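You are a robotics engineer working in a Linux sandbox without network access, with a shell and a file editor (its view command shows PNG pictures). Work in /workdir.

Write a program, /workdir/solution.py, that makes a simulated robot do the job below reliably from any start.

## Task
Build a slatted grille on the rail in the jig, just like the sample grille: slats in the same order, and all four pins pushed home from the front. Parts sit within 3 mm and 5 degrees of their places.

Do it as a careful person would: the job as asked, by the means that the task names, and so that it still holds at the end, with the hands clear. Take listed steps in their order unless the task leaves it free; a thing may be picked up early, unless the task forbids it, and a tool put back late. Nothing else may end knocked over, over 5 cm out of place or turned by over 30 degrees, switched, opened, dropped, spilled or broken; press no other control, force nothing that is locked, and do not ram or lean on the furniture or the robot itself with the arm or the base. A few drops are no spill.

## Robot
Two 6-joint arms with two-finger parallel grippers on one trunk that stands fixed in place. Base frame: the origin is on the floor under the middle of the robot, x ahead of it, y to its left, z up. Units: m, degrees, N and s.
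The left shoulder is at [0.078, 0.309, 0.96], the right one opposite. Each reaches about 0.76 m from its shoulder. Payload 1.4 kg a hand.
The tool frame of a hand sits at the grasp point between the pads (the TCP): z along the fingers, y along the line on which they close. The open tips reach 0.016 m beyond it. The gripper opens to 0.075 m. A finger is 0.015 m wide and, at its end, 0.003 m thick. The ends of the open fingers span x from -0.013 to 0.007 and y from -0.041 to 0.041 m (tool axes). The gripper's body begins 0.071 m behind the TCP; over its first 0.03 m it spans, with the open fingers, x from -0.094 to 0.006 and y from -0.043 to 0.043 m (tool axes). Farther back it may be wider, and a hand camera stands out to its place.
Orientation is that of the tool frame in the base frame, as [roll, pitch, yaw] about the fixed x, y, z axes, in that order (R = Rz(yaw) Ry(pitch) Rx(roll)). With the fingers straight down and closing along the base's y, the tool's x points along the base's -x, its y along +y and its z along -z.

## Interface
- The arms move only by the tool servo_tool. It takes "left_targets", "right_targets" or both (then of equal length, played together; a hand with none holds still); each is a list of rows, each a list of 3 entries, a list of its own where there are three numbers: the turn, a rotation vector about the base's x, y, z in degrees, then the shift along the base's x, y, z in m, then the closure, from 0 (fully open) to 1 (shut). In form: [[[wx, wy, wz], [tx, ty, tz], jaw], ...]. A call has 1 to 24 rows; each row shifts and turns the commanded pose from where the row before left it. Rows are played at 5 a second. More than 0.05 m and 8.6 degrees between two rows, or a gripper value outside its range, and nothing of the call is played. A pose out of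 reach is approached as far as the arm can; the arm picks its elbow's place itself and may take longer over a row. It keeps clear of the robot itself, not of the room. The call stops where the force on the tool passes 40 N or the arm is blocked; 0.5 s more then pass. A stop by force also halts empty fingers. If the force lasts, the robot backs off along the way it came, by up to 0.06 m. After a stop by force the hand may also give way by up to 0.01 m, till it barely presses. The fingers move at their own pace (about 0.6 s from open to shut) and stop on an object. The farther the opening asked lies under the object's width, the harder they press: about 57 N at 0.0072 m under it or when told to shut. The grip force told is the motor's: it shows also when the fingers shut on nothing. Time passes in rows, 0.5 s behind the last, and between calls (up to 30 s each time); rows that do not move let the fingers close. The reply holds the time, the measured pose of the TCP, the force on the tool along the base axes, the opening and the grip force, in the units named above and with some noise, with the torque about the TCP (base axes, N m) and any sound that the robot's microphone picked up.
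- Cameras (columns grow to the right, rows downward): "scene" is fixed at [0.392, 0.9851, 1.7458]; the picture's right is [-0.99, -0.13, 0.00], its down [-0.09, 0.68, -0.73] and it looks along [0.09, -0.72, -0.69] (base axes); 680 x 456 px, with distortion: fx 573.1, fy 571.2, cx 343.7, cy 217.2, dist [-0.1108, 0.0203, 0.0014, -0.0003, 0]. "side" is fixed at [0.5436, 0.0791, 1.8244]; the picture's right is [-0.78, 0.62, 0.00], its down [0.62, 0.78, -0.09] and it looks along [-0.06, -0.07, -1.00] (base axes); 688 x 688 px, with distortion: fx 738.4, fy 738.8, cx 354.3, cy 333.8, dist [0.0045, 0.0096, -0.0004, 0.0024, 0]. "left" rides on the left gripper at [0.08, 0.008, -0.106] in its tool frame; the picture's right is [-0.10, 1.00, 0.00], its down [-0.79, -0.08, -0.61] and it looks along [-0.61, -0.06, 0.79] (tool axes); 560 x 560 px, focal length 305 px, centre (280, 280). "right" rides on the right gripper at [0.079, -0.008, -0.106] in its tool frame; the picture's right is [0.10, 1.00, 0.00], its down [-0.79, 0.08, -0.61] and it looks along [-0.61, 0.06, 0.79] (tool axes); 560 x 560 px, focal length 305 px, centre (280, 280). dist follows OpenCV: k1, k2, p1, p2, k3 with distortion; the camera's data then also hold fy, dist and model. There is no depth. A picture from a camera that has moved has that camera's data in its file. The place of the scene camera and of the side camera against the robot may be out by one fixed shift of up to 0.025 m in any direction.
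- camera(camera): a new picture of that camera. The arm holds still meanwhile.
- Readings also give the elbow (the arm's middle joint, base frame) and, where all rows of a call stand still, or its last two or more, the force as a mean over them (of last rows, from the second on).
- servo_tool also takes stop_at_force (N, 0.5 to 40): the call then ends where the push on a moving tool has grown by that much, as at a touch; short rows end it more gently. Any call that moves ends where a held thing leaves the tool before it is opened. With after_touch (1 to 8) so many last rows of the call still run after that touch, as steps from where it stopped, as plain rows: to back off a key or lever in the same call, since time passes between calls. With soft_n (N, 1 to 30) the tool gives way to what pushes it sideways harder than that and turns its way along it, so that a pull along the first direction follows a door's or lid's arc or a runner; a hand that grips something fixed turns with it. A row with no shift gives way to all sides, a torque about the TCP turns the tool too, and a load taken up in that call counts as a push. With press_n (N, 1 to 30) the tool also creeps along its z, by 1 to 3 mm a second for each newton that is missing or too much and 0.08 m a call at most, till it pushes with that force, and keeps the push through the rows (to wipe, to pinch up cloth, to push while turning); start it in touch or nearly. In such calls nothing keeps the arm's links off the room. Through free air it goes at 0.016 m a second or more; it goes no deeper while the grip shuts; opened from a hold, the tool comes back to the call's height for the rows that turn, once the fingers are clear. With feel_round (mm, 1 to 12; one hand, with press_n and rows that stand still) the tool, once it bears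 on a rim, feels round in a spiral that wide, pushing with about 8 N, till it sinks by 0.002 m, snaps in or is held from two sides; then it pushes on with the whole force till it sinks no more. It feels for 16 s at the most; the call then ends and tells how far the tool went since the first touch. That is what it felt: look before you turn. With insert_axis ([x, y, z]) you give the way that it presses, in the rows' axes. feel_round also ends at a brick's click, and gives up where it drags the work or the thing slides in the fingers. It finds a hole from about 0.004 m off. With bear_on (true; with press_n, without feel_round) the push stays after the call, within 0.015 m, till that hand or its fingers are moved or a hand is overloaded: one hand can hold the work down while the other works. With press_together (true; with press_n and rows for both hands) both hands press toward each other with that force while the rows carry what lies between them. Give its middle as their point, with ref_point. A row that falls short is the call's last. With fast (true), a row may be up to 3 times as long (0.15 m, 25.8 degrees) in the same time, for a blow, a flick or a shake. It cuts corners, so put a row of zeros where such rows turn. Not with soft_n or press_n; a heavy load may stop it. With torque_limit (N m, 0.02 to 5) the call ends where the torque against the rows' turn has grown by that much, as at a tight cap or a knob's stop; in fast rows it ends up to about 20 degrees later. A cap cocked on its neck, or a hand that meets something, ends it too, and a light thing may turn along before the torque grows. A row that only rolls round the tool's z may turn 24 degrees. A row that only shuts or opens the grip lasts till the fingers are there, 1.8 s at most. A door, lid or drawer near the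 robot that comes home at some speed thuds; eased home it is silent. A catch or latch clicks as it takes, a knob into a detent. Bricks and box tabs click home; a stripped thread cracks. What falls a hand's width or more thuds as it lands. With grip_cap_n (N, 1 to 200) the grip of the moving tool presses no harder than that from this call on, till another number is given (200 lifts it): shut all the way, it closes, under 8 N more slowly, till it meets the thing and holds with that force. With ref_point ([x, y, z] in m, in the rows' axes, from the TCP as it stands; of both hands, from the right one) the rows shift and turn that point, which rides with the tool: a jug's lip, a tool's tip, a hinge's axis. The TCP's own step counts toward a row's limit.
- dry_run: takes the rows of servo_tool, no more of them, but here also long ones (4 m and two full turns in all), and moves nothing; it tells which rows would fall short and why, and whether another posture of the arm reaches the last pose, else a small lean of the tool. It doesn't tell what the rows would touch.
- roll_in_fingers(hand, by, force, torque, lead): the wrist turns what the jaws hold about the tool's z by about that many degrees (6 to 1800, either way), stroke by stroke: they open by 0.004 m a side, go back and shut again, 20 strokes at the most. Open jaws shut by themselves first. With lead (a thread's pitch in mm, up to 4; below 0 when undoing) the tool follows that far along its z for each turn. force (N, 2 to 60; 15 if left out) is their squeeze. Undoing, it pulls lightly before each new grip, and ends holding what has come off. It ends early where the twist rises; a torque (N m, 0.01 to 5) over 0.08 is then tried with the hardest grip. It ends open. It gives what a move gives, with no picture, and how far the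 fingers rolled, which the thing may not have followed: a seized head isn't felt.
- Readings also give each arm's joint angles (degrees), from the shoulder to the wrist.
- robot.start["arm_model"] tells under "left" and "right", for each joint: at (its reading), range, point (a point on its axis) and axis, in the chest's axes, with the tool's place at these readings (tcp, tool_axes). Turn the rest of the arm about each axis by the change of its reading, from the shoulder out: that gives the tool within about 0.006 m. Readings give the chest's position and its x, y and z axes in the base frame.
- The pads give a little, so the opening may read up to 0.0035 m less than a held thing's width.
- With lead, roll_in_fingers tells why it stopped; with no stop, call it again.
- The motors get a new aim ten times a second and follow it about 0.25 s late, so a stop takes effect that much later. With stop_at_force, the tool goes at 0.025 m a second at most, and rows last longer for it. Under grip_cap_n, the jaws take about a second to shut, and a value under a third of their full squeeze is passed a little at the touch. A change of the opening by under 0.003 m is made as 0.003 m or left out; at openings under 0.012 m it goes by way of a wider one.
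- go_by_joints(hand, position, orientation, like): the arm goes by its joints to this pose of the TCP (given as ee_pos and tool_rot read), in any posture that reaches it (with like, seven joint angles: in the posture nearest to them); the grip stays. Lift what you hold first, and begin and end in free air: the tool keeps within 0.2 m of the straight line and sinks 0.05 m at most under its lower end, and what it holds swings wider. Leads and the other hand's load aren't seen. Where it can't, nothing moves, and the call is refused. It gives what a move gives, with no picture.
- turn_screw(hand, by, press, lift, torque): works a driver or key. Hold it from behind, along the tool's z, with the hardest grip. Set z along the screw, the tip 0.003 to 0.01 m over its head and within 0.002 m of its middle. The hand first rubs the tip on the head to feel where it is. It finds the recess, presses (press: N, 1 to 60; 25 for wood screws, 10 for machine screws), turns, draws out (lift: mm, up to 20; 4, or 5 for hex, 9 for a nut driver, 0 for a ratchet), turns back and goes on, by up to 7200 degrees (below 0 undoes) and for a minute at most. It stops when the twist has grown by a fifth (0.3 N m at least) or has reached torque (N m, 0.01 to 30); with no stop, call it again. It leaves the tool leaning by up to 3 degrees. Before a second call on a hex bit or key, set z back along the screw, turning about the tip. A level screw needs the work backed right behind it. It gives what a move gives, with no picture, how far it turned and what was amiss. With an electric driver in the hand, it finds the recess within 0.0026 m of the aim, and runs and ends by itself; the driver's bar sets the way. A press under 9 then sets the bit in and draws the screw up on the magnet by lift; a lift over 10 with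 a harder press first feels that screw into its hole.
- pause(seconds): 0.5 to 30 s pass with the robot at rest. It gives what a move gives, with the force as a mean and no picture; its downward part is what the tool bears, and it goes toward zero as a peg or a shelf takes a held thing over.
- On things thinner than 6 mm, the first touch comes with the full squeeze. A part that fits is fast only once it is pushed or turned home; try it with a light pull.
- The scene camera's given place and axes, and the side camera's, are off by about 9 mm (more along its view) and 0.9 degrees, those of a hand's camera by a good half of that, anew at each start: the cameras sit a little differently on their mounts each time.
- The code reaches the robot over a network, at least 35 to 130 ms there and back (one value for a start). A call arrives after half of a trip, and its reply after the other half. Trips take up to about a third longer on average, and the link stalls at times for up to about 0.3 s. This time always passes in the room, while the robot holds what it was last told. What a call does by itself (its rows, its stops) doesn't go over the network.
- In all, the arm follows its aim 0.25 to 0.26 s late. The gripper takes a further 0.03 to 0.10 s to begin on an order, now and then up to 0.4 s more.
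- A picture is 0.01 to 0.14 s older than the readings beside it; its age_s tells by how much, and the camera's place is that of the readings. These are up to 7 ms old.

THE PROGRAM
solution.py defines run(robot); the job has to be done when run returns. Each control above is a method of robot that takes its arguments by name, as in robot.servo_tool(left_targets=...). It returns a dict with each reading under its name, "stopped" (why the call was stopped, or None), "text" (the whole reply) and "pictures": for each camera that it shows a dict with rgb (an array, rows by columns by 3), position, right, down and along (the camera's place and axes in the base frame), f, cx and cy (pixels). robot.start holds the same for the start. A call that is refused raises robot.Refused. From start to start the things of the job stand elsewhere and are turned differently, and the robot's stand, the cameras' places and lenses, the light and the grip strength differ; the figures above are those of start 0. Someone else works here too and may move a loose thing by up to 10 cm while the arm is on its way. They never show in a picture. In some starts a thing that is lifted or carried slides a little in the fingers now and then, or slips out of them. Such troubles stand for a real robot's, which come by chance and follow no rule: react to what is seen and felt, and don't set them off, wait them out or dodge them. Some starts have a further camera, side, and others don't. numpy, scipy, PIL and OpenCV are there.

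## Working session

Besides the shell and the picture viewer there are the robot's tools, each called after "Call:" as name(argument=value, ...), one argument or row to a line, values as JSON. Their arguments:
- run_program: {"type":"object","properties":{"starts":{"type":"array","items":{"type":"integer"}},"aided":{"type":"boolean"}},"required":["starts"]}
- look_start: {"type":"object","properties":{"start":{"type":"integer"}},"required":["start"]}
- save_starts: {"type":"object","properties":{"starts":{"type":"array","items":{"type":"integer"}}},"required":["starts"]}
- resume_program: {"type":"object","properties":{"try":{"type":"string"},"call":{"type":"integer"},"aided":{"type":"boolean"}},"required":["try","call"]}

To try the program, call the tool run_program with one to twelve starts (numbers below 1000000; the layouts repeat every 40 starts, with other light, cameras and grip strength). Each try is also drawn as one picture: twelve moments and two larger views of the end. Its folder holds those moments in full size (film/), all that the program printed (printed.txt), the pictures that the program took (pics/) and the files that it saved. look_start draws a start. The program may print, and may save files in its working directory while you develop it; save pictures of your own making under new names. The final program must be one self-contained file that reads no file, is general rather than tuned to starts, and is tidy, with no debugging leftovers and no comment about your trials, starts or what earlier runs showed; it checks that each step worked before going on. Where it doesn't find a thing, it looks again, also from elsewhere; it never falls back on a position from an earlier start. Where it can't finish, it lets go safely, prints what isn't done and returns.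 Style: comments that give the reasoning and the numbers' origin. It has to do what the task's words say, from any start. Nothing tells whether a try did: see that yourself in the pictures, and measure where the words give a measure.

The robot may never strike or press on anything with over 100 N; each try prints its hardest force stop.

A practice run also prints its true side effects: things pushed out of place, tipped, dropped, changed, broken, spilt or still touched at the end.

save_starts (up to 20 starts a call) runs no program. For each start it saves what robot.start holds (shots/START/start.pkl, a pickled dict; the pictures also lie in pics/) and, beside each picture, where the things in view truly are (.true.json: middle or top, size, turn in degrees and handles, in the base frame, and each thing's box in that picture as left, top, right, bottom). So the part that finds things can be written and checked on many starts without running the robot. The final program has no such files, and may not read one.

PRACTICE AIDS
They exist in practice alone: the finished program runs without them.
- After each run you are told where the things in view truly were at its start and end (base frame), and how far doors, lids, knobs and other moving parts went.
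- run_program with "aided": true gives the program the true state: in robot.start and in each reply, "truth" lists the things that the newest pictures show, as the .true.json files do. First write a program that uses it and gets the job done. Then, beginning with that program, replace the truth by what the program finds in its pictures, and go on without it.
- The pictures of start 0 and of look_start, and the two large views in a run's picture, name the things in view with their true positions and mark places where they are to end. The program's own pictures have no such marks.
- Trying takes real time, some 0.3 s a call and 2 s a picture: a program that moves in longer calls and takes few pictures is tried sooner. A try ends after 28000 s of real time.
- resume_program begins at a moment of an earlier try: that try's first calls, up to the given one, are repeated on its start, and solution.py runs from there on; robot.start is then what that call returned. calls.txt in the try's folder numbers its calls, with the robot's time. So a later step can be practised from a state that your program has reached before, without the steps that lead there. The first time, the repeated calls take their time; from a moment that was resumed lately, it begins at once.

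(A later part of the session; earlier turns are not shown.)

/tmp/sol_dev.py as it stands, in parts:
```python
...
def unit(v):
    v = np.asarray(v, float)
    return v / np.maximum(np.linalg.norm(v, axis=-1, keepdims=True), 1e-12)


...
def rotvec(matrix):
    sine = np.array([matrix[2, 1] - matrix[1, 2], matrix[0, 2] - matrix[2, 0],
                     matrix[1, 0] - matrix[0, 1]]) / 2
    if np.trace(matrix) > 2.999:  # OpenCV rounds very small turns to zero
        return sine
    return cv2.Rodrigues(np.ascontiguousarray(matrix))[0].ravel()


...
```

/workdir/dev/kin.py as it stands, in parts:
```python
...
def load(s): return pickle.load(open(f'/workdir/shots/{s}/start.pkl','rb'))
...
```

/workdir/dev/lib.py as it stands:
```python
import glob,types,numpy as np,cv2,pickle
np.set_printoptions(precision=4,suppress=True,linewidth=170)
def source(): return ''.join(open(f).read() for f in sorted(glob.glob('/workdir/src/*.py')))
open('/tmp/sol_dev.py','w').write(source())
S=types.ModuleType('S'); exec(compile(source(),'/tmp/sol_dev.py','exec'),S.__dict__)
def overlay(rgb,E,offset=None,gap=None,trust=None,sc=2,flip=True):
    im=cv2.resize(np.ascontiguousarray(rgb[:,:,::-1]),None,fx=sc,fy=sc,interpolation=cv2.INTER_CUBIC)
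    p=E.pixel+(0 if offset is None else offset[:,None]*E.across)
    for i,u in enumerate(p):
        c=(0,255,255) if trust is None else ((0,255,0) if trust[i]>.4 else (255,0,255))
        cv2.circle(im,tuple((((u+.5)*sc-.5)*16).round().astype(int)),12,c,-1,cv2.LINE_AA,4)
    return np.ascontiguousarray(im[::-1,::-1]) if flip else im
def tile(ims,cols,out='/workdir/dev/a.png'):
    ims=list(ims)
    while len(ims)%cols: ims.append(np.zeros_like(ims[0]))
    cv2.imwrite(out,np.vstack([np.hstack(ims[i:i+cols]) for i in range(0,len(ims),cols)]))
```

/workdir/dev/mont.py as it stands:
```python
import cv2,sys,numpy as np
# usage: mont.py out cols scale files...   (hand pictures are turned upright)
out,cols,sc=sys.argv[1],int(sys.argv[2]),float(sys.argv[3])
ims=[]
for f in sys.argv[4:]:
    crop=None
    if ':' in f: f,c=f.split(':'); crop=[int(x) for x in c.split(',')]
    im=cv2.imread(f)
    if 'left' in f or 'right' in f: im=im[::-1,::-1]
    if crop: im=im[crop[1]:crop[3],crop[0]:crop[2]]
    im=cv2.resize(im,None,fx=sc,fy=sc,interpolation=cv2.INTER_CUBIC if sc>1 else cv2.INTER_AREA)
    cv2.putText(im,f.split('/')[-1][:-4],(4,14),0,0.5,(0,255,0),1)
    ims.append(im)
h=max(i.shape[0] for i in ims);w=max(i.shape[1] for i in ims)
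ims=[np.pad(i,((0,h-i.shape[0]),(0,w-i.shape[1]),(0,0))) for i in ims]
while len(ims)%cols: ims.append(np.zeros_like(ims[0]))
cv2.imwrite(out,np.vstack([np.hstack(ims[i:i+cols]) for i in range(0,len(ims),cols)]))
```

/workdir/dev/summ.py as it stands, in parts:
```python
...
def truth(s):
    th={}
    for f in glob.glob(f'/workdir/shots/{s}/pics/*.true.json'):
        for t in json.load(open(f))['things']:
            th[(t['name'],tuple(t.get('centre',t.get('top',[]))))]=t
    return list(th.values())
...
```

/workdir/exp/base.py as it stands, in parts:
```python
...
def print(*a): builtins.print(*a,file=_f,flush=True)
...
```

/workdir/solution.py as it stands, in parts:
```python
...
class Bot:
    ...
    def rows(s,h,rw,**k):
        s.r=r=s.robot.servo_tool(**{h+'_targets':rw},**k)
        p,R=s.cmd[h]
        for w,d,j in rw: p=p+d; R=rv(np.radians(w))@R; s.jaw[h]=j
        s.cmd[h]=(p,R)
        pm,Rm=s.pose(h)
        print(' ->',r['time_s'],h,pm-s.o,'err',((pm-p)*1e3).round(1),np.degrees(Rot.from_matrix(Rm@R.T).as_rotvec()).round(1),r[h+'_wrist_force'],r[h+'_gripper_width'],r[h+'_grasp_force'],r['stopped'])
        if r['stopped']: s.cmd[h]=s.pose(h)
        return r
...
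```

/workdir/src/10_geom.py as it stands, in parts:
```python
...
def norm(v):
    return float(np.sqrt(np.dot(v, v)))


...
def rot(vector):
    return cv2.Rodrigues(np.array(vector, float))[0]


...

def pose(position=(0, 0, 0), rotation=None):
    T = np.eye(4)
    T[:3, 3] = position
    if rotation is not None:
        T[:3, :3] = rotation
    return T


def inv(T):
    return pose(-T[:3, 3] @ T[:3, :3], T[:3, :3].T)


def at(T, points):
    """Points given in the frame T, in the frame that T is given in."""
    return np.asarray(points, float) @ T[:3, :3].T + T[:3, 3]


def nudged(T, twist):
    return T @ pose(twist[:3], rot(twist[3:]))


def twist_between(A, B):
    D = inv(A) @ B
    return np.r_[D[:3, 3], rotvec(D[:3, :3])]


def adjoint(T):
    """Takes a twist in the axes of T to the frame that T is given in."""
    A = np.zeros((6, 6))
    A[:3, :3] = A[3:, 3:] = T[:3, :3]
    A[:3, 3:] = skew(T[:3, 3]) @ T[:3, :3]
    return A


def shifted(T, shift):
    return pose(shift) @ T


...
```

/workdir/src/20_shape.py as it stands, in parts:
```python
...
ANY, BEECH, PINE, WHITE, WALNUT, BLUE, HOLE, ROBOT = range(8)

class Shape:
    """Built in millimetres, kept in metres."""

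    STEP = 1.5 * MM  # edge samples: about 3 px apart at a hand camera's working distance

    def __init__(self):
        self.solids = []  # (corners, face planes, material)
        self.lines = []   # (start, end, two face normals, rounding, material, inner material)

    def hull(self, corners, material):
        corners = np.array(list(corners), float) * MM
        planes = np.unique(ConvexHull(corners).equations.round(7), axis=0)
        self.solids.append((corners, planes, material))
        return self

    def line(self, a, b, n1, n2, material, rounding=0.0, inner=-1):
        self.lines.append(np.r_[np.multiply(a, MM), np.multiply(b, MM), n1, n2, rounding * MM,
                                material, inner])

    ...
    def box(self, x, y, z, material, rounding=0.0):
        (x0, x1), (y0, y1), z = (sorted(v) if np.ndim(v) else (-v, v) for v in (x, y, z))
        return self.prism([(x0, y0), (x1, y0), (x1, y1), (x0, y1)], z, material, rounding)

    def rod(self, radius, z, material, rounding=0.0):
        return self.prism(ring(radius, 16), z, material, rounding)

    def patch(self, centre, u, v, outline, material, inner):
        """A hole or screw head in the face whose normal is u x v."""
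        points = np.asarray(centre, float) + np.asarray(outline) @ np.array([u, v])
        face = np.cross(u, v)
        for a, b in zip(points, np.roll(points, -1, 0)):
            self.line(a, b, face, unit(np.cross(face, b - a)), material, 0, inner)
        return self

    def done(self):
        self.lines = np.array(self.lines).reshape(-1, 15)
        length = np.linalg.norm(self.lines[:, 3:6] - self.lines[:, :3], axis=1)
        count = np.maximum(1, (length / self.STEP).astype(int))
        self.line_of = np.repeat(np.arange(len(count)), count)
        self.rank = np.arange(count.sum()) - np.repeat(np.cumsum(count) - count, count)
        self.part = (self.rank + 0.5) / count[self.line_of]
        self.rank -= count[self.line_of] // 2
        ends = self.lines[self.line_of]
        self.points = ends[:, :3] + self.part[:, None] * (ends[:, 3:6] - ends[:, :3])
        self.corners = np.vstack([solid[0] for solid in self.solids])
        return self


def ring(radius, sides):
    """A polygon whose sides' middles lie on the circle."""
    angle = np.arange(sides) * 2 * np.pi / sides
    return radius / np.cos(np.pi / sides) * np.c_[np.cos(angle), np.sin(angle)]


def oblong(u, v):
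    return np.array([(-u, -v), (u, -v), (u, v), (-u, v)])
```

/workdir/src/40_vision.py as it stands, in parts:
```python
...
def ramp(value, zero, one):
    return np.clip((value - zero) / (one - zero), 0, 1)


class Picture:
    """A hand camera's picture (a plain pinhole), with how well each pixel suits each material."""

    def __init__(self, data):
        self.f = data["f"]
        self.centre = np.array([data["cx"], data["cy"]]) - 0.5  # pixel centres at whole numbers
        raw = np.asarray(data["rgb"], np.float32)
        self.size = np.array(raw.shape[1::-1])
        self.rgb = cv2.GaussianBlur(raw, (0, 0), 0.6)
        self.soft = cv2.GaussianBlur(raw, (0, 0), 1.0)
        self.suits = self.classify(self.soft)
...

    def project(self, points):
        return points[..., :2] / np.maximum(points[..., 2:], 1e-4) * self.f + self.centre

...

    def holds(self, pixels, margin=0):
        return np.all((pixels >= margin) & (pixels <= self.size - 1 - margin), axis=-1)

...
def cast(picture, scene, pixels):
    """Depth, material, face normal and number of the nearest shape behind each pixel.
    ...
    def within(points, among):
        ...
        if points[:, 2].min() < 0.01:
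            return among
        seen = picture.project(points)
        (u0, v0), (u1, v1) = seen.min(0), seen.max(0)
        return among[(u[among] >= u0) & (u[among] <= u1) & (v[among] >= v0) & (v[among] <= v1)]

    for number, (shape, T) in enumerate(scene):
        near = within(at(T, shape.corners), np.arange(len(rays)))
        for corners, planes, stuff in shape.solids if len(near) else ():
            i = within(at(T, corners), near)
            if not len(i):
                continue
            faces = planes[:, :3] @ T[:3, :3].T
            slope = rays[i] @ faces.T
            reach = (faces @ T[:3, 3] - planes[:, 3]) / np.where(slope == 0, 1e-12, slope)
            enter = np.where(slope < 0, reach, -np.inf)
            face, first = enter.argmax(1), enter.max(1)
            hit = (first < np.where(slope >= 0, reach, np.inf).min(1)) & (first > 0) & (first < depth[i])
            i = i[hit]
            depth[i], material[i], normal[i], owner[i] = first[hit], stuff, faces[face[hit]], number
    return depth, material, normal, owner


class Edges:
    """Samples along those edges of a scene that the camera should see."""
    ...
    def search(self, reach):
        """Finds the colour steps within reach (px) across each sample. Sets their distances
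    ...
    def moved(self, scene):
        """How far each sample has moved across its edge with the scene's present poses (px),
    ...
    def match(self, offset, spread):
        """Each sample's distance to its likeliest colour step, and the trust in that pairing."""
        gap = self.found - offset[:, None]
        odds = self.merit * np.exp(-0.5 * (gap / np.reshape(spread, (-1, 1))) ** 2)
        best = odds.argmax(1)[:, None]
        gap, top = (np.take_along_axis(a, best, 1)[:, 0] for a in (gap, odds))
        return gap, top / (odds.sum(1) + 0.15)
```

View /workdir/dev/a.png

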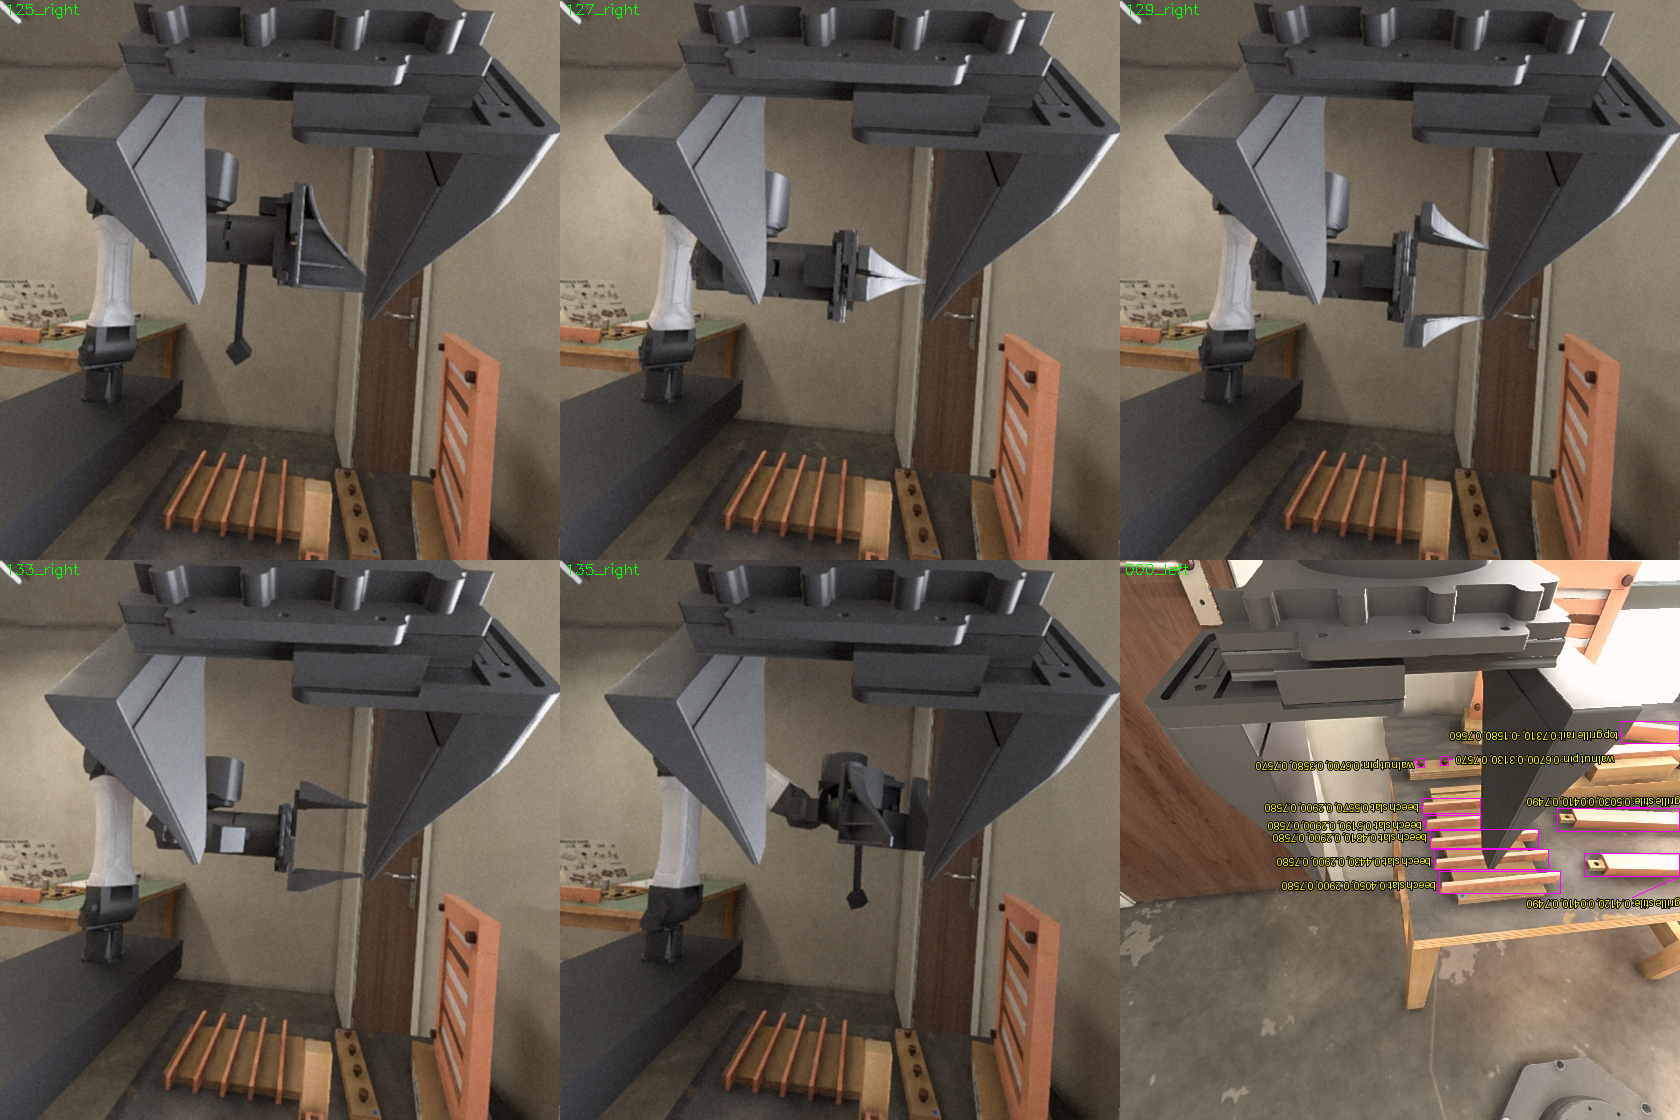

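```bash
cd /workdir
python3 - <<'E'
import re
p='/workdir/src/20_shape.py'; s=open(p).read()
s=s.replace('''class Shape:
    """Built in millimetres, kept in metres."""
''','''class Solid:
    """A convex solid: its corners, its face planes, and probes along its edges."""

    SPACING = 4 * MM  # less than the thinnest part, so that nothing slips between two probes

    def __init__(self, corners, material):
        self.corners, self.material = corners, material
        self.planes = np.unique(ConvexHull(corners).equations.round(7), axis=0)
        on = np.abs(corners @ self.planes[:, :3].T + self.planes[:, 3]) < 1e-6
        self.probes = np.vstack([
            np.linspace(corners[i], corners[j], int(norm(corners[i] - corners[j]) / self.SPACING) + 2)
            for i, j in itertools.combinations(range(len(corners)), 2) if (on[i] & on[j]).sum() > 1])

    def distance(self, points, T):
        """The least distance (erring low, negative inside) of points in the frame T."""
        planes = self.planes @ T
        return (planes[:, :3] @ points.T + planes[:, 3:]).max(0).min()


class Shape:
    """Built in millimetres, kept in metres."""
''')
s=s.replace('''        self.solids = []  # (corners, face planes, material)
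        self.lines = []   #''','''        self.solids = []
        self.lines = []  #''')
s=s.replace('''        corners = np.array(list(corners), float) * MM
        planes = np.unique(ConvexHull(corners).equations.round(7), axis=0)
        self.solids.append((corners, planes, material))
''','''        self.solids.append(Solid(np.array(list(corners), float) * MM, material))
''')
s=s.replace("np.vstack([solid[0] for solid in self.solids])","np.vstack([solid.corners for solid in self.solids])")
s=s.replace('''    def rod(self,''','''    def bulk(self, x, y, z, material):
        """A box whose edges are not looked for."""
        return self.hull(itertools.product(*(v if np.ndim(v) else (-v, v) for v in (x, y, z))), material)

    def rod(self,''')
open(p,'w').write(s)
p='/workdir/src/40_vision.py'; s=open(p).read()
s=s.replace('''        for corners, planes, stuff in shape.solids if len(near) else ():
            i = within(at(T, corners), near)''','''        for solid in shape.solids if len(near) else ():
            i = within(at(T, solid.corners), near)''')
s=s.replace("faces = planes[:, :3] @ T","faces = solid.planes[:, :3] @ T").replace("- planes[:, 3]) / np","- solid.planes[:, 3]) / np")
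s=s.replace("            depth[i], material[i], normal[i], owner[i] = first[hit], stuff, faces[face[hit]], number","            depth[i], normal[i] = first[hit], faces[face[hit]]\n            material[i], owner[i] = solid.material, number")
open(p,'w').write(s)
p='/workdir/src/10_geom.py'; s=open(p).read()
s=s.replace('''def pose(position=(0, 0, 0), rotation=None):
    T = np.eye(4)
    T[:3, 3] = position
    if rotation is not None:
        T[:3, :3] = rotation
    return T
''','''def pose(position=(0, 0, 0), rotation=None):
    T = np.eye(4)
    T[:3, 3] = position
    if rotation is not None:
        T[:3, :3] = rotation
    return T


def poses(positions, vectors):
    """Many poses at once, from positions and rotation vectors."""
    positions, vectors = np.broadcast_arrays(positions, vectors)
    T = np.tile(np.eye(4), (len(positions), 1, 1))
    T[:, :3, 3], T[:, :3, :3] = positions, Rotation.from_rotvec(np.array(vectors)).as_matrix()
    return T


def spin(axis, degrees):
    return pose(rotation=rot(axis * degrees * DEG))


def from_axes(position, axes):
    """A pose from three axes that were rounded for printing."""
    return pose(position, Rotation.from_matrix(np.transpose(axes)).as_matrix())
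''')
open(p,'w').write(s)
E
cat > src/00_head.py <<'E'
"""Builds the slatted grille on the rail in the jig."""
import itertools
import math

import cv2
import numpy as np
from scipy.linalg import block_diag
from scipy.spatial import ConvexHull
from scipy.spatial.transform import Rotation

MM = 0.001
DEG = np.pi / 180
X, Y, Z = np.eye(3)
BENCH = 0.74  # height of the bench top; the arms' calibration takes up a centimetre or two
E
cat > src/25_parts.py <<'E'


# ----------------------------------------------------------------------------
# The things of the job. Sizes (mm) were measured by fitting these shapes to pictures.
# Fixtures have their origin on the bench, x away from the robot. Slats, stiles and
# the rail have theirs in the middle: x through the grille, y along them.
# ----------------------------------------------------------------------------

RAIL_TOP = 80     # top of the bottom rail over the bench, in the jig and in the sample
SHOULDER = 89.5   # half a stile's length without its tenons
TENON = 22        # a tenon's length
JOINT_Y = 89      # mortises and pin holes, from a rail's middle
HOLE_DEPTH = 11   # pin holes, from a rail's mortised face
STILE_Y = 87      # a stile's middle, from the grille's
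SLAT_WIDTH = {BEECH: 20, WHITE: 13, WALNUT: 13}
SLOTS = range(-95, 96, 38)            # a rack's slots along its x, their floor 8 mm up
SOCKETS = (-67.5, -22.5, 22.5, 67.5)  # the pin block's holes along its y


def add_rail(shape, back, face):
    """A rail between the heights of its plain back and its mortised face."""
    out = np.sign(face - back)
    shape.box(9, 100, (back, face), BEECH, 0.1)
    for end in (JOINT_Y, -JOINT_Y):
        shape.patch((0, end, face), X, out * Y, oblong(4.15, 7.1), BEECH, HOLE)
        for side in (1, -1):
            shape.patch((9 * side, end, face - out * HOLE_DEPTH), side * Y, Z, ring(2.9, 10), BEECH, HOLE)
    return shape


def add_screws(shape, places):
    for place in places:
        shape.patch(place, X, Y, ring(3.5, 8), PINE, BLUE)
    return shape


def jig_shape():
    shape = add_rail(Shape(), 40, RAIL_TOP).box(40, 125, (0, 40), PINE, 0.8)
    for side in (1, -1):
        shape.box(14, (side * 100.5, side * 122), (40, 140), PINE, 0.8)
        shape.box((side * 9.5, side * 30), 70, (40, 68), PINE, 0.8)
    return add_screws(shape, itertools.product((28, -28), (112, -112), [40])).done()


def rack_shape():
    shape = Shape().box(112, 60, (0, 8), PINE, 0.8)
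    walls = [-112] + [slot + half for slot in SLOTS for half in (-3.5, 3.5)] + [112]
    for ridge in zip(walls[::2], walls[1::2]):
        shape.box(ridge, 60, (8, 12), PINE, 0.8)
    return add_screws(shape, [(-106, 54, 12), (106, -54, 12)]).done()


def block_shape():
    return add_screws(Shape().box(18, 90, (0, 16), PINE, 0.8), [(-12, 84, 16), (12, -84, 16)]).done()


def sample_shape():
    low, high = RAIL_TOP, RAIL_TOP + 2 * SHOULDER
    shape = Shape().box(39.5, 110, (0, 39.5), PINE, 0.8).bulk(3, 80, (low, high), ANY)
    shape.box(9, 100, (40, low), BEECH).box(9, 100, (high, high + 32), BEECH)
    return shape.box(9, (74, 100), (low, high), BEECH).box(9, (-74, -100), (low, high), BEECH).done()


def stile_shape():
    """The groove is on the side of +z."""
    shape = Shape().box(9, SHOULDER, (-13, 5), BEECH, 0.1)
    for end in (1, -1):
        shape.box((end * 3.9, end * 9), SHOULDER, (5, 13), BEECH, 0.1)
        shape.box(3.85, (end * SHOULDER, end * (SHOULDER + TENON)), (-9, 5), PINE, 0.8)
        for side in (1, -1):
            shape.patch((3.85 * side, end * (SHOULDER + HOLE_DEPTH), STILE_Y - JOINT_Y), side * Y, Z,
                        ring(3.3, 10), PINE, HOLE)
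    return shape.done()


def pin_shape():
    """The origin is under the head, and the shaft points along -z."""
    return Shape().rod(6.5, (0, 9), WALNUT, 1.5).rod(3, (-17, 0), WALNUT).done()


class Kind:
    """A sort of thing: its shape, the turns that leave it the same, and the ways it can lie."""

    def __init__(self, name, shape, same, rests=(np.eye(4),)):
        self.name, self.shape, self.same = name, shape, np.array(same)
        self.rests = [shifted(T, -Z * at(T, shape.corners)[:, 2].min()) for T in rests]


UPRIGHT, FLAT, UPSIDE_DOWN = spin(Y, 0), spin(Y, 90), spin(Y, 180)
END_FOR_END = [UPRIGHT, spin(Z, 180)]
JIG = Kind("jig", jig_shape(), END_FOR_END)
RACK = Kind("rack", rack_shape(), END_FOR_END)
BLOCK = Kind("pin block", block_shape(), END_FOR_END)
SAMPLE = Kind("sample grille", sample_shape(), END_FOR_END)
STILE = Kind("stile", stile_shape(), END_FOR_END, [FLAT, UPRIGHT, UPSIDE_DOWN])
RAIL = Kind("top rail", add_rail(Shape(), 16, -16).done(), END_FOR_END, [UPRIGHT, FLAT, UPSIDE_DOWN])
# A fallen pin leans on its head's rim and its tip: 3.5 mm down over 17 mm is 11 degrees.
PIN = Kind("pin", pin_shape(), [spin(Z, a) for a in range(0, 360, 15)], [spin(Y, 79), UPSIDE_DOWN])
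SLATS = {material: Kind(name + " slat", Shape().box(3, 81, SLAT_WIDTH[material] / 2, material, 0.85).done(),
                        END_FOR_END + [spin(X, 180), UPSIDE_DOWN], [FLAT, UPRIGHT])
         for material, name in ((BEECH, "beech"), (WHITE, "white"), (WALNUT, "walnut"))}
E
cat > src/30_arm.py <<'E'


# ----------------------------------------------------------------------------
# The arms: their shapes, their kinematics, and how they differ from their readings
# ----------------------------------------------------------------------------

def finger_shape(side):
    """A finger in the tool frame of the shut hand: a wedge with its flat back to the camera.
    The outline of that back, (y, z) below, was triangulated from open and shut pictures."""
    outline = [(1.3, 8.9), (6.1, -19.3), (22.9, -59.1), (23.1, -67.2)]
    far = [-3.5, -32, -88, -96]
    shape = Shape()
    for (y0, z0), (y1, z1), x0, x1 in zip(outline, outline[1:], far, far[1:]):
        shape.hull([(x, side * w, z) for y, z, back in ((y0, z0, x0), (y1, z1, x1))
                    for x in (8, back) for w in (0, y)], ROBOT)
        if z1 > -60:
            shape.line((8, side * y0, z0), (8, side * y1, z1), X, side * Y, ROBOT)
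    return shape.bulk((8, -96), (-side * 38, side * 24), (-66, -78), ROBOT).done()


def palm_shape():
    """The gripper's plate and motors, and the camera on its rod, in the tool frame."""
    shape = Shape().bulk((8, -96), 48, (-72, -98), ROBOT)
    return shape.hull([(x - 44, y, z) for x, y in ring(33, 8) for z in (-98, -200)], ROBOT).done()


def limb_shape(length):
    return Shape().hull([(x, y, z) for y, z in ring(50, 8) for x in (-45, length / MM + 40)], ROBOT).done()


FINGERS = {side: finger_shape(side) for side in (1, -1)}
PALM = palm_shape()
LENS = Shape().bulk((64, 106), 26, (-94, -138), ROBOT).bulk((-20, 70), 14, (-106, -126), ROBOT).done()
WRIST = Shape().bulk((-35, 40), 44, 38, ROBOT).bulk((10, 108), 35, (25, 85), ROBOT).done()
FULL_OPENING = 75 * MM


def chain(root, lengths, q):
    """The six link frames. Each link runs along its x; all angles zero is stretched out ahead.
    The joints turn about z (shoulder), three times y, z (wrist) and x (roll)."""
    frames, T = [], root
    for axis, length, angle in zip("zyyyzx", (0, *lengths, 0), q):
        c, s = math.cos(angle), math.sin(angle)
        if axis == "y":
            step = [[c, 0, s, length], [0, 1, 0, 0], [-s, 0, c, 0], [0, 0, 0, 1]]
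        elif axis == "z":
            step = [[c, -s, 0, length], [s, c, 0, 0], [0, 0, 1, 0], [0, 0, 0, 1]]
        else:
            step = [[1, 0, 0, length], [0, c, -s, 0], [0, s, c, 0], [0, 0, 0, 1]]
        T = T @ np.array(step)
        frames.append(T)
    return frames


def unchain(root, lengths, last):
    """The angles that put the last link at the given pose(s). Within the joints' ranges there
    is one answer; out of reach, the elbow comes out straight."""
    T = inv(root) @ last
    x, y, z = np.moveaxis(T[..., :3, 3], -1, 0)
    swing = np.arctan2(y, x)
    c, s = np.cos(swing)[..., None], np.sin(swing)[..., None]
    ahead, aside = c * T[..., 0, :3] + s * T[..., 1, :3], c * T[..., 1, :3] - s * T[..., 0, :3]
    pitch = np.arctan2(-T[..., 2, 0], ahead[..., 0])
    offset, upper, fore, wrist = lengths
    out, down = np.hypot(x, y) - offset - wrist * np.cos(pitch), -z - wrist * np.sin(pitch)
    elbow = np.arccos(np.clip((out ** 2 + down ** 2 - upper ** 2 - fore ** 2) / (2 * upper * fore), -1, 1))
    lift = np.arctan2(down, out) - np.arctan2(fore * np.sin(elbow), upper + fore * np.cos(elbow))
    return np.stack([swing, lift, elbow, pitch - lift - elbow, np.arcsin(np.clip(aside[..., 0], -1, 1)),
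                     np.arctan2(-aside[..., 2], aside[..., 1])], -1)


class Arm:
    """Joint angles q are always those of the readings; poses are the true ones unless they are
    called read. The difference is a table of errors, which the pictures keep improving."""

    OFFSET, SAG, SINE, COSINE, WANDER, PLAY, ROOT, MOUNT, LENGTH = range(9)
    # What to expect of each row before the first picture, from calibrations of these arms.
    SPREAD = np.array([
        np.array([1.5, 1.5, 1.5, 3, 3, 3]) * DEG,       # each joint's zero
        np.array([0, .2, .2, .5, .5, 0]) * DEG,         # its give per N m of gravity
        np.full(6, 0.4 * DEG), np.full(6, 0.4 * DEG),   # its error once round
        np.array([.03, .03, .03, .05, .05, .05]) * DEG,  # what is left, changing with the posture
        np.array([.08, .02, .02, .04, .06, .06]) * DEG,  # backlash, changing with any move
        np.r_[[8 * MM] * 3, [0.8 * DEG] * 3],           # where the arm is bolted on
        np.r_[4 * MM, 4 * MM, 7 * MM, [0.45 * DEG] * 3],  # the camera on its mount
        np.array([1, 1.5, 1.5, 1, 0, 0]) * MM])         # the links' lengths
    EASY = np.array([0, -50, 80, 20, 0, 0]) * DEG       # the middle of the working postures
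    LEVERS = np.array([0.6, 0.6, 0.45, 0.25, 0.2, 0.13])  # most that the hand moves per radian, m

    def __init__(self, name, start, belief):
        self.name, self.side = name, 1 if name == "left" else -1
        model = start["arm_model"][name]
        used = np.any(model["axis"], axis=1)
        axes, points = np.array(model["axis"])[used], np.add(model["point"], start["chest position"])[used]
        tool = from_axes(np.add(model["tcp"], start["chest position"]), model["tool_axes"])
        wrist = points[4] + axes[4] * np.dot(points[5] - points[4], axes[4])
        self.root = pose([*points[0, :2], points[1, 2]])
        self.lengths = np.linalg.norm(np.diff([self.root[:3, 3], *points[1:4], wrist], axis=0), axis=1)
        self.flange = spin(Y, 90) @ pose(-at(inv(tool), wrist))
        self.q = self.angles(tool)
        signs = np.sign(np.sum(self.axes(chain(self.root, self.lengths, self.q)) * axes, 1))
        travel = (np.array(model["range"]) - np.array(model["at"])[:, None])[used] * DEG
        self.low, self.high = np.sort(self.q[:, None] + signs[:, None] * travel).T
        self.low[2] = 0  # the elbow is never bent backward
        self.command = self.read_pose(start)
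        self.mount = inv(self.command) @ camera_pose(start["pictures"][name])
        self.width = self.opening = start[name + "_gripper_width"]
        self.held = None
        self.state = np.zeros_like(self.SPREAD)
        self.index = belief.add(self.SPREAD.ravel())

    def read_pose(self, reply):
        turn = Rotation.from_euler("xyz", reply[self.name + "_tool_rot"], degrees=True)
        return pose(reply[self.name + "_ee_pos"], turn.as_matrix())

    def angles(self, read):
        return unchain(self.root, self.lengths, read @ inv(self.flange))

    def as_read(self, q):
        return chain(self.root, self.lengths, q)[-1] @ self.flange

    @staticmethod
    def axes(frames):
        return np.array([T[:3, column] for T, column in zip(frames, (2, 1, 1, 1, 2, 0))])

    def factors(self, q):
        """What each row of joint errors is multiplied by. The gravity torques are those of
        links of 1.2 and 1 kg and a wrist and hand of 1.5 kg; only their proportions matter."""
        _, lift, elbow, bend, yaw, _ = np.moveaxis(q, -1, 0)
        pitch = lift + elbow + bend
        factors = np.ones(q.shape[:-1] + (6, 6))
        torque = factors[..., self.SAG, :]
        torque[..., 4] = -0.66 * np.sin(pitch) * np.sin(yaw)
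        torque[..., 3] = np.cos(pitch) * (0.95 + 0.66 * np.cos(yaw))
        torque[..., 2] = torque[..., 3] + 5.1 * np.cos(lift + elbow)
        torque[..., 1] = torque[..., 2] + 8.2 * np.cos(lift)
        factors[..., self.SINE, :] = np.sin(q - self.EASY)
        factors[..., self.COSINE, :] = np.cos(q - self.EASY) - 1
        return factors

    def error(self, q):
        return np.sum(self.factors(q) * self.state[:6], -2)

    def build(self):
        return nudged(self.root, self.state[self.ROOT]), self.lengths + self.state[self.LENGTH, :4]

    def frames(self, q):
        return chain(*self.build(), q + self.error(q))

    def place(self, q=None):
        """The tool's true pose."""
        return self.frames(self.q if q is None else q)[-1] @ self.flange

    def solve(self, tool):
        """The angles for true pose(s) of the tool; see room() for whether they can be reached."""
        q = true = unchain(*self.build(), tool @ inv(self.flange))
        for _ in range(3):
            q = true - self.error(q)
        return q

    def room(self, q):
        """The least angle left to a joint's end, by the readings or in truth."""
        true = q + self.error(q)
        return np.minimum(np.minimum(q, true) - self.low, self.high - np.maximum(q, true)).min(-1)

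    def lens(self):
        """The camera's true pose in the tool frame."""
        return nudged(self.mount, self.state[self.MOUNT])

    def derivative(self, size):
        """The tool's twist by each unknown of the belief."""
        frames = self.frames(self.q)
        back = inv(frames[-1] @ self.flange)
        frames = [back @ T for T in frames]
        axes = self.axes(frames)
        joints = np.c_[np.cross([T[:3, 3] for T in frames], axes), axes].T
        own = np.zeros((6,) + self.state.shape)
        own[:, :6] = joints[:, None] * self.factors(self.q)
        own[:, self.ROOT] = adjoint(back @ self.build()[0])
        own[:3, self.LENGTH, :4] = np.transpose([T[:3, 0] for T in frames[:4]])
        full = np.zeros((6, size))
        full[:, self.index] = own.reshape(6, -1)
        return full

    def corrected(self, state, change):
        return state + change.reshape(state.shape)

    def hand(self, tool, width):
        return [(FINGERS[side], tool @ pose(Y * side * width / 2)) for side in (1, -1)] \
            + [(PALM, tool), (LENS, tool)]

    def shapes(self, q, width):
        frames = self.frames(q)
        return self.hand(frames[-1] @ self.flange, width) \
            + [(WRIST, frames[3]), (LIMB, frames[2]), (LIMB, frames[1])]


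def camera_pose(data):
    return from_axes(data["position"], [data["right"], data["down"], data["along"]])
E
python3 - <<'E'
p='/workdir/src/30_arm.py'; s=open(p).read()
s=s.replace('''def limb_shape(length):
    return Shape().hull([(x, y, z) for y, z in ring(50, 8) for x in (-45, length / MM + 40)], ROBOT).done()


''','')
s=s.replace("FULL_OPENING =","LIMB = Shape().hull([(x, y, z) for y, z in ring(46, 8) for x in (-45, 285)], ROBOT).done()\nFULL_OPENING =")
open(p,'w').write(s)
E
cat > dev/t1.py <<'E'
from lib import *
from kin import load
from summ import truth
class B:
    def add(s,x): return np.arange(len(x))
d=load(0);A=S.Arm('right',d,B());print(A.lengths,A.flange,np.degrees([A.q,A.low,A.high]).round(1),S.twist_between(A.as_read(A.q),A.command),A.mount,d['pictures']['right'].keys(),d['pictures']['right']['right'],sep='\n')
import itertools
for s in range(40):
    t=[t for t in truth(s) if 'rail' in t['name']][0];T=S.pose(t['centre'],S.rot([0,0,np.radians(t['yaw']+90)]))
    G=[(off,tilt,S.pose([0,off,.004])@S.spin(S.Z,f)@S.spin(S.Y,180)@S.spin(S.Y,tilt)) for off in(-.08,0,.08) for f in(90,-90) for tilt in range(-35,60,10)]
    Gs=np.array([g[2] for g in G]);out=[]
    for ax in(S.Z,S.Y):
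      for sk in range(0,95,5):
        ok=False
        for sg in(1,-1):
            H=Gs.copy();H[:,:3,:3]=S.rot(ax*sg*sk*S.DEG)@H[:,:3,:3]
            ok|=(A.room(A.solve(T@H))>.1).any()
        if ok:break
      out.append(sk)
    print(s,t['centre'][:2],t['yaw'],out,end=' | ')
E
cd dev; python3 t1.py; python3 mont.py a.png 4 0.6 ../shots/{3,9,14,20,28,31,36,39}/pics/000_scene.png
```

```text
[0.02   0.264  0.2522 0.074 ]
[[ 0.      0.      1.      0.1664]
 [ 0.      1.      0.     -0.    ]
 [-1.      0.      0.     -0.044 ]
 [ 0.      0.      0.      1.    ]]
[[  25.1  -84.2   78.    95.6    0.3   25.1]
 [-148.  -178.     0.   -74.2  -88.  -118. ]
 [ 173.    28.   161.2  101.8   88.   118. ]]
[-0.0003  0.0002  0.      0.0001 -0.0003 -0.0001]
[[ 0.0957 -0.7864 -0.6102  0.0797]
 [ 0.9954  0.0756  0.0587 -0.0077]
 [-0.     -0.6131  0.79   -0.1074]
 [ 0.      0.      0.      1.    ]]
dict_keys(['position', 'right', 'down', 'along', 'f', 'cx', 'cy', 'age_s', 'rgb'])
[-0.0958  0.9953  0.0096]
0 [0.731, -0.158] -108.0 [90, 25] | 1 [0.592, -0.309] -92.0 [0, 0] | 2 [0.629, -0.283] -58.0 [0, 0] | 3 [0.721, -0.151] -121.0 [25, 10] | 4 [0.551, -0.23] -81.0 [0, 0] | 5 [0.785, -0.133] 87.0 [90, 55] | 6 [0.68, -0.064] -99.0 [45, 15] | 7 [0.6, -0.213] -94.0 [0, 0] | 8 [0.641, -0.347] -80.0 [10, 10] | 9 [0.682, -0.178] 68.0 [0, 0] | 10 [0.695, -0.229] -60.0 [35, 15] | 11 [0.588, -0.306] -117.0 [0, 0] | 12 [0.573, -0.189] -64.0 [0, 0] | 13 [0.687, -0.199] 96.0 [80, 25] | 14 [0.737, -0.252] -74.0 [90, 35] | 15 [0.622, -0.146] -107.0 [0, 0] | 16 [0.799, -0.283] -59.0 [90, 40] | 17 [0.709, -0.12] -62.0 [90, 35] | 18 [0.731, -0.137] 84.0 [90, 30] | 19 [0.704, -0.21] -136.0 [0, 0] | 20 [0.657, -0.142] -72.0 [55, 20] | 21 [0.621, -0.291] -63.0 [0, 0] | 22 [0.647, 0.006] -51.0 [90, 30] | 23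 [0.542, -0.244] 95.0 [0, 0] | 24 [0.71, -0.196] -86.0 [90, 30] | 25 [0.635, -0.192] -53.0 [0, 0] | 26 [0.682, -0.137] -104.0 [30, 10] | 27 [0.608, -0.166] -113.0 [0, 0] | 28 [0.725, -0.175] -103.0 [90, 25] | 29 [0.711, -0.033] -112.0 [90, 20] | 30 [0.598, -0.033] -94.0 [0, 0] | 31 [0.628, -0.083] -99.0 [0, 0] | 32 [0.661, -0.171] -91.0 [35, 20] | 33 [0.641, -0.163] 118.0 [15, 15] | 34 [0.747, -0.215] -61.0 [90, 30] | 35 [0.692, -0.169] -116.0 [5, 5] | 36 [0.617, -0.197] -77.0 [15, 10] | 37 [0.709, -0.107] -93.0 [90, 30] | 38 [0.745, -0.138] 132.0 [90, 30] | 39 [0.655, -0.152] -116.0 [0, 0] | 
```

View /workdir/dev/a.png

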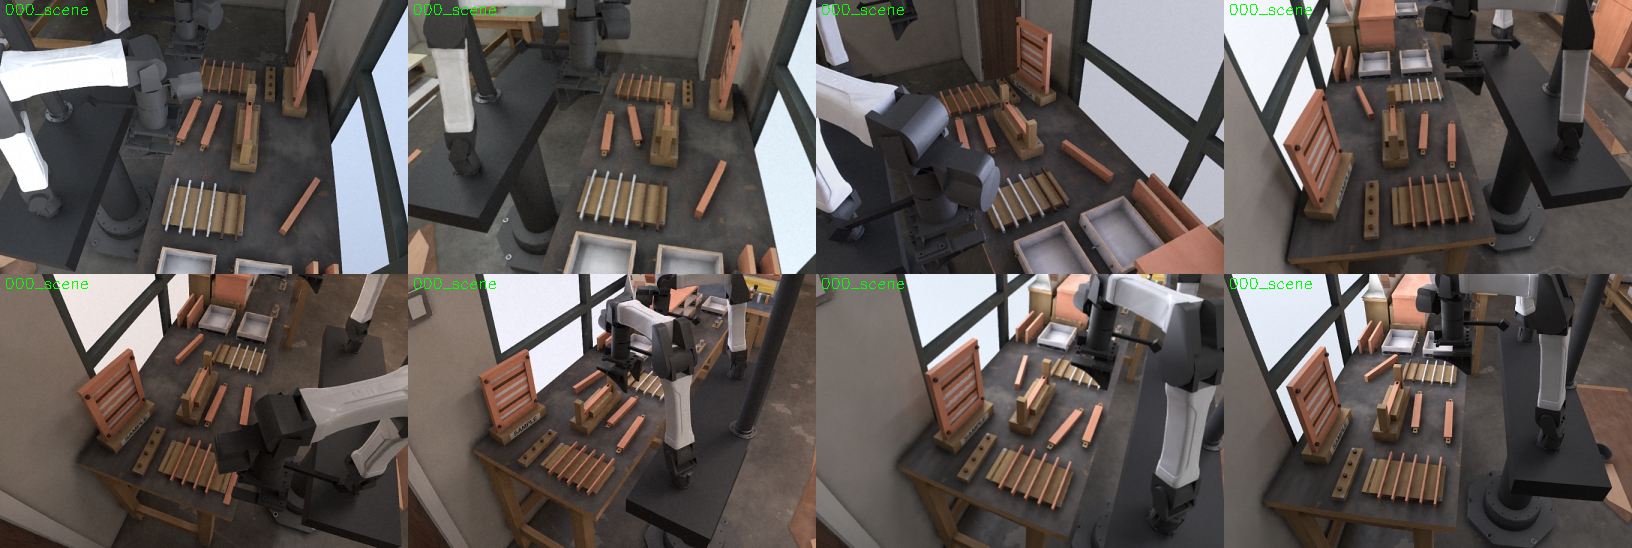

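```bash
cd /workdir; cat > src/50_belief.py <<'E'


# ----------------------------------------------------------------------------
# One Kalman filter holds the arms' errors and the poses of all things
# ----------------------------------------------------------------------------

class Belief:
    """The joint covariance of the states of its members, arms and bodies."""

    def __init__(self):
        self.members, self.cov = [], np.zeros((0, 0))

    def add(self, member, spread):
        self.members.append(member)
        self.cov = block_diag(self.cov, np.diag(np.square(spread)))
        return np.arange(len(self.cov) - len(spread), len(self.cov))

    def loosen(self, index, cov, keep=1.0):
        """Keeps that share of the old error, and adds a new one."""
        self.cov[index] *= keep
        self.cov[:, index] *= keep
        self.cov[np.ix_(index, index)] += cov


def doubt(mm, degrees, axes=None):
    """A pose's covariance in its own axes, from spreads along and about the given axes."""
    cov = np.diag(np.r_[np.ones(3) * mm * MM, np.ones(3) * degrees * DEG] ** 2)
    return cov if axes is None else adjoint(axes) @ cov @ adjoint(axes).T


def level(T):
    """The bench's axes, in the frame T."""
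    return pose(rotation=T[:3, :3].T)


class Body:
    """A thing. Its state is its pose on what carries it: a fixture, a hand or the bench."""

    def __init__(self, kind, belief):
        self.kind, self.shape, self.belief = kind, kind.shape, belief
        self.index = belief.add(self, np.zeros(6))
        self.state, self.parent = np.eye(4), None
        self.known = self.built = False

    def put(self, T, cov, parent=None):
        self.state = inv(parent.place()) @ T if parent else T
        self.parent, self.known = parent, True
        self.belief.loosen(self.index, cov, keep=0)
        return self

    def loosen(self, cov):
        self.belief.loosen(self.index, cov)

    def place(self):
        return self.parent.place() @ self.state if self.parent else self.state

    def derivative(self, size):
        full = np.zeros((6, size))
        full[:, self.index] = np.eye(6)
        return full + adjoint(inv(self.state)) @ self.parent.derivative(size) if self.parent else full

    corrected = staticmethod(nudged)


class Finger:
    """Seen by the hand's own camera, the fingers tell how that sits on its mount."""

    def __init__(self, arm, side):
        self.arm, self.shape, self.state = arm, FINGERS[side], pose(Y * side * arm.width / 2)

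    def place(self):
        return self.arm.place() @ self.state

    def derivative(self, size):
        return adjoint(inv(self.state)) @ self.arm.derivative(size)


class Shot(Picture):
    """A picture with its camera's pose, which follows the arm's state until it is frozen."""

    def __init__(self, data, arm):
        super().__init__(data)
        self.arm, self.frozen = arm, None
        self.scenery = []  # what hides things, in the camera's frame

    def place(self):
        return self.arm.place() @ self.arm.lens() if self.frozen is None else self.frozen

    def derivative(self, size):
        if self.frozen is not None:
            return np.zeros((6, size))
        full = adjoint(inv(self.arm.lens())) @ self.arm.derivative(size)
        full[:, self.arm.index[Arm.MOUNT]] = np.eye(6)
        return full

    def scene(self, things):
        back = inv(self.place())
        return [(thing.shape, back @ thing.place()) for thing in things] + self.scenery


class Fit:
    """Moves a belief's members until the edges of the given things lie on those in the shots.
    Pairings are loose at first and tighten to a pixel. Then either keep() or undo()."""

    ROUNDS = ((12, 9, 7, 5), (4, 3, 2.2), (1.6, 1.2, 1, 1))  # px
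    NOISE = 0.4  # px, the scatter of single samples

    def __init__(self, belief, shots, things, guesses=(), rounds=ROUNDS):
        self.belief, self.things = belief, things
        self.prior = [member.state for member in belief.members]
        self.size = len(belief.cov)
        self.change, self.information = np.zeros(self.size), np.zeros_like(belief.cov)
        for _ in range(3 if guesses else 0):
            self.start_from(shots[0], guesses)
        widest = np.inf
        for spreads in rounds:
            if widest > spreads[-1] or spreads is rounds[-1]:
                edges = [self.sample(shot, spreads[0]) for shot in shots]
                widest = max(found.spread.max(initial=1) for found in edges)
                for spread in spreads:
                    if spread <= max(widest, spreads[-1]):
                        self.step(shots, edges, spread)
        self.judge(shots, edges)

    def links(self, shot):
        """For each thing, the camera's twist against it by each unknown."""
        camera = shot.derivative(self.size)
        return [camera - adjoint(T) @ thing.derivative(self.size)
                for thing, (_, T) in zip(self.things, shot.scene(self.things))]

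    def solve(self, terms):
        """Terms are (link, information, pull) of the camera's twist against a thing."""
        self.information = sum(link.T @ weight @ link for link, weight, _ in terms)
        pull = sum(link.T @ pull for link, _, pull in terms) + self.information @ self.change
        cov = self.belief.cov
        self.apply(cov @ np.linalg.solve(np.eye(self.size) + self.information @ cov, pull))

    def apply(self, change):
        self.change = change
        for member, state in zip(self.belief.members, self.prior):
            member.state = member.corrected(state, change[member.index])

    def start_from(self, shot, guesses):
        """Guesses are rough poses of things in the camera's frame; they only set the start."""
        terms = []
        for thing, link, (_, T) in zip(self.things, self.links(shot), shot.scene(self.things)):
            if thing in guesses:
                weight = np.linalg.inv(doubt(2, 1, T))
                terms.append((link, weight, -weight @ adjoint(T) @ twist_between(T, guesses[thing])))
        self.solve(terms)

    def sample(self, shot, most):
        scene = shot.scene(self.things)
        edges = Edges(shot, scene, range(len(self.things)))
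        slope = edges.moved(scene)[1]
        cov = np.array([link @ self.belief.cov @ link.T for link in self.links(shot)])
        edges.spread = np.sqrt(1 + np.einsum("ni,nij,nj->n", slope, cov[edges.owner], slope))
        # The samples of one edge share its errors, so a long edge counts as a few samples only.
        _, line, count = np.unique(edges.line, return_inverse=True, return_counts=True)
        edges.share = 1 / (1 + count[line] / 4)
        return edges.search(2.5 * np.minimum(edges.spread, most) + 1)

    def step(self, shots, all_edges, most):
        terms = []
        for shot, edges in zip(shots, all_edges):
            spread = np.minimum(edges.spread, most)
            offset, slope = edges.moved(shot.scene(self.things))
            gap, trust = edges.match(offset, spread)
            weighted = slope.T * trust * edges.share / (self.NOISE * spread) ** 2
            for number, link in enumerate(self.links(shot)):
                mine = edges.owner == number
                terms.append((link, weighted[:, mine] @ slope[mine], weighted[:, mine] @ gap[mine]))
        self.solve(terms)

    def judge(self, shots, all_edges):
        """Sets how much of each thing's edges was in view, and the share of that which was found.
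        Creases between faces of one colour often don't show, so they count less."""
        seen, found = np.zeros((2, len(self.things)))
        for shot, edges in zip(shots, all_edges):
            offset = edges.moved(shot.scene(self.things))[0]
            trust = edges.match(offset, 1.0)[1]
            weight = np.sqrt(edges.share) * np.where(edges.crease, 0.3, 1)
            np.add.at(seen, edges.owner, weight)
            np.add.at(found, edges.owner, weight * ramp(trust, 0.2, 0.55))
            shot.debug = (edges, offset, None, trust)  #DBG
        self.seen = dict(zip(self.things, seen))
        self.agreement = dict(zip(self.things, found / np.maximum(seen, 1e-9)))

    def keep(self):
        cov = self.belief.cov
        cov = np.linalg.solve(np.eye(self.size) + cov @ self.information, cov)
        self.belief.cov = (cov + cov.T) / 2

    def undo(self):
        self.apply(np.zeros(self.size))


def polish(shots, kind, T, cov):
    """Fits one thing alone to frozen shots. Gives its pose and its agreement, which is marked
    down where little of it is in view."""
    body = Body(kind, Belief()).put(T, cov)
    fit = Fit(body.belief, shots, [body], rounds=((6, 4, 3, 2), (1.6, 1.2, 1)))
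    return body.place(), fit.agreement[body] * fit.seen[body] / (fit.seen[body] + 2)
E
cat > src/55_find.py <<'E'


# ----------------------------------------------------------------------------
# Finding a thing whose place is unknown, by the colours on both sides of its outline
# ----------------------------------------------------------------------------

def carried(T, points):
    """at() for many poses."""
    return np.einsum("hij,nj->hni", T[:, :3, :3], points, optimize=True) + T[:, None, :3, 3]


class Scan:
    """Scores poses of a kind of thing in frozen shots. Pixels that show the robot, or a known
    thing of the colour that is looked for, tell nothing."""

    COARSE = 4  # px to a cell of the map of known things

    def __init__(self, shots):
        self.shots, self.taken = shots, []
        for shot in shots:
            columns, rows = (np.arange(self.COARSE / 2, n, self.COARSE) for n in shot.size)
            cells = np.stack(np.meshgrid(columns, rows), -1)
            self.taken.append(cast(shot, shot.scenery, cells.reshape(-1, 2))[1].reshape(cells.shape[:2]))

    def colours(self, number, T, points, material):
        """How well the points suit their material in a shot, and whether they are in view."""
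        shot, taken = self.shots[number], self.taken[number]
        pixels = shot.project(carried(inv(shot.place()) @ T, points))
        u, v = np.moveaxis(np.clip(pixels, 0, shot.size - 1).astype(int) // self.COARSE, -1, 0)
        known = taken[v, u]
        return shot.suit(material, pixels), shot.holds(pixels) & (known != ROBOT) & (known != material)

    def filled(self, shape, T):
        """A quick test: has the thing's core the right colour wherever it is in view?"""
        core = [(solid.corners.mean(0) * 0.6 + corner * 0.4, solid.material)
                for solid in shape.solids for corner in solid.corners[::len(solid.corners) // 4 + 1]]
        points, material = map(np.array, zip(*core))
        suits, valid = np.swapaxes([self.colours(n, T, points, material) for n in range(len(self.shots))], 0, 1)
        return np.sum(suits * valid, (0, 2)) / (np.sum(valid, (0, 2)) + 0.5)

    def outlined(self, shape, T, gap):
        """The share of the outline with the thing's colour inside it and another outside."""
        plain = np.flatnonzero(shape.lines[shape.line_of, 14] < 0)
        i = plain[np.linspace(0, len(plain) - 1, 70).astype(int)]
        lines, points = shape.lines[shape.line_of[i]], shape.points[i]
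        material, outward = lines[:, 13].astype(int), unit(lines[:, 6:9] + lines[:, 9:12])
        inward = min(gap, 0.7 * np.ptp(shape.corners, axis=0).min())
        hits = count = 0
        for number, shot in enumerate(self.shots):
            eye = np.einsum("hji,hj->hi", T[:, :3, :3], shot.place()[:3, 3] - T[:, :3, 3])
            front1, front2 = (eye @ n.T > np.sum(points * n, 1) for n in (lines[:, 6:9], lines[:, 9:12]))
            inside, valid = self.colours(number, T, points - inward * outward, material)
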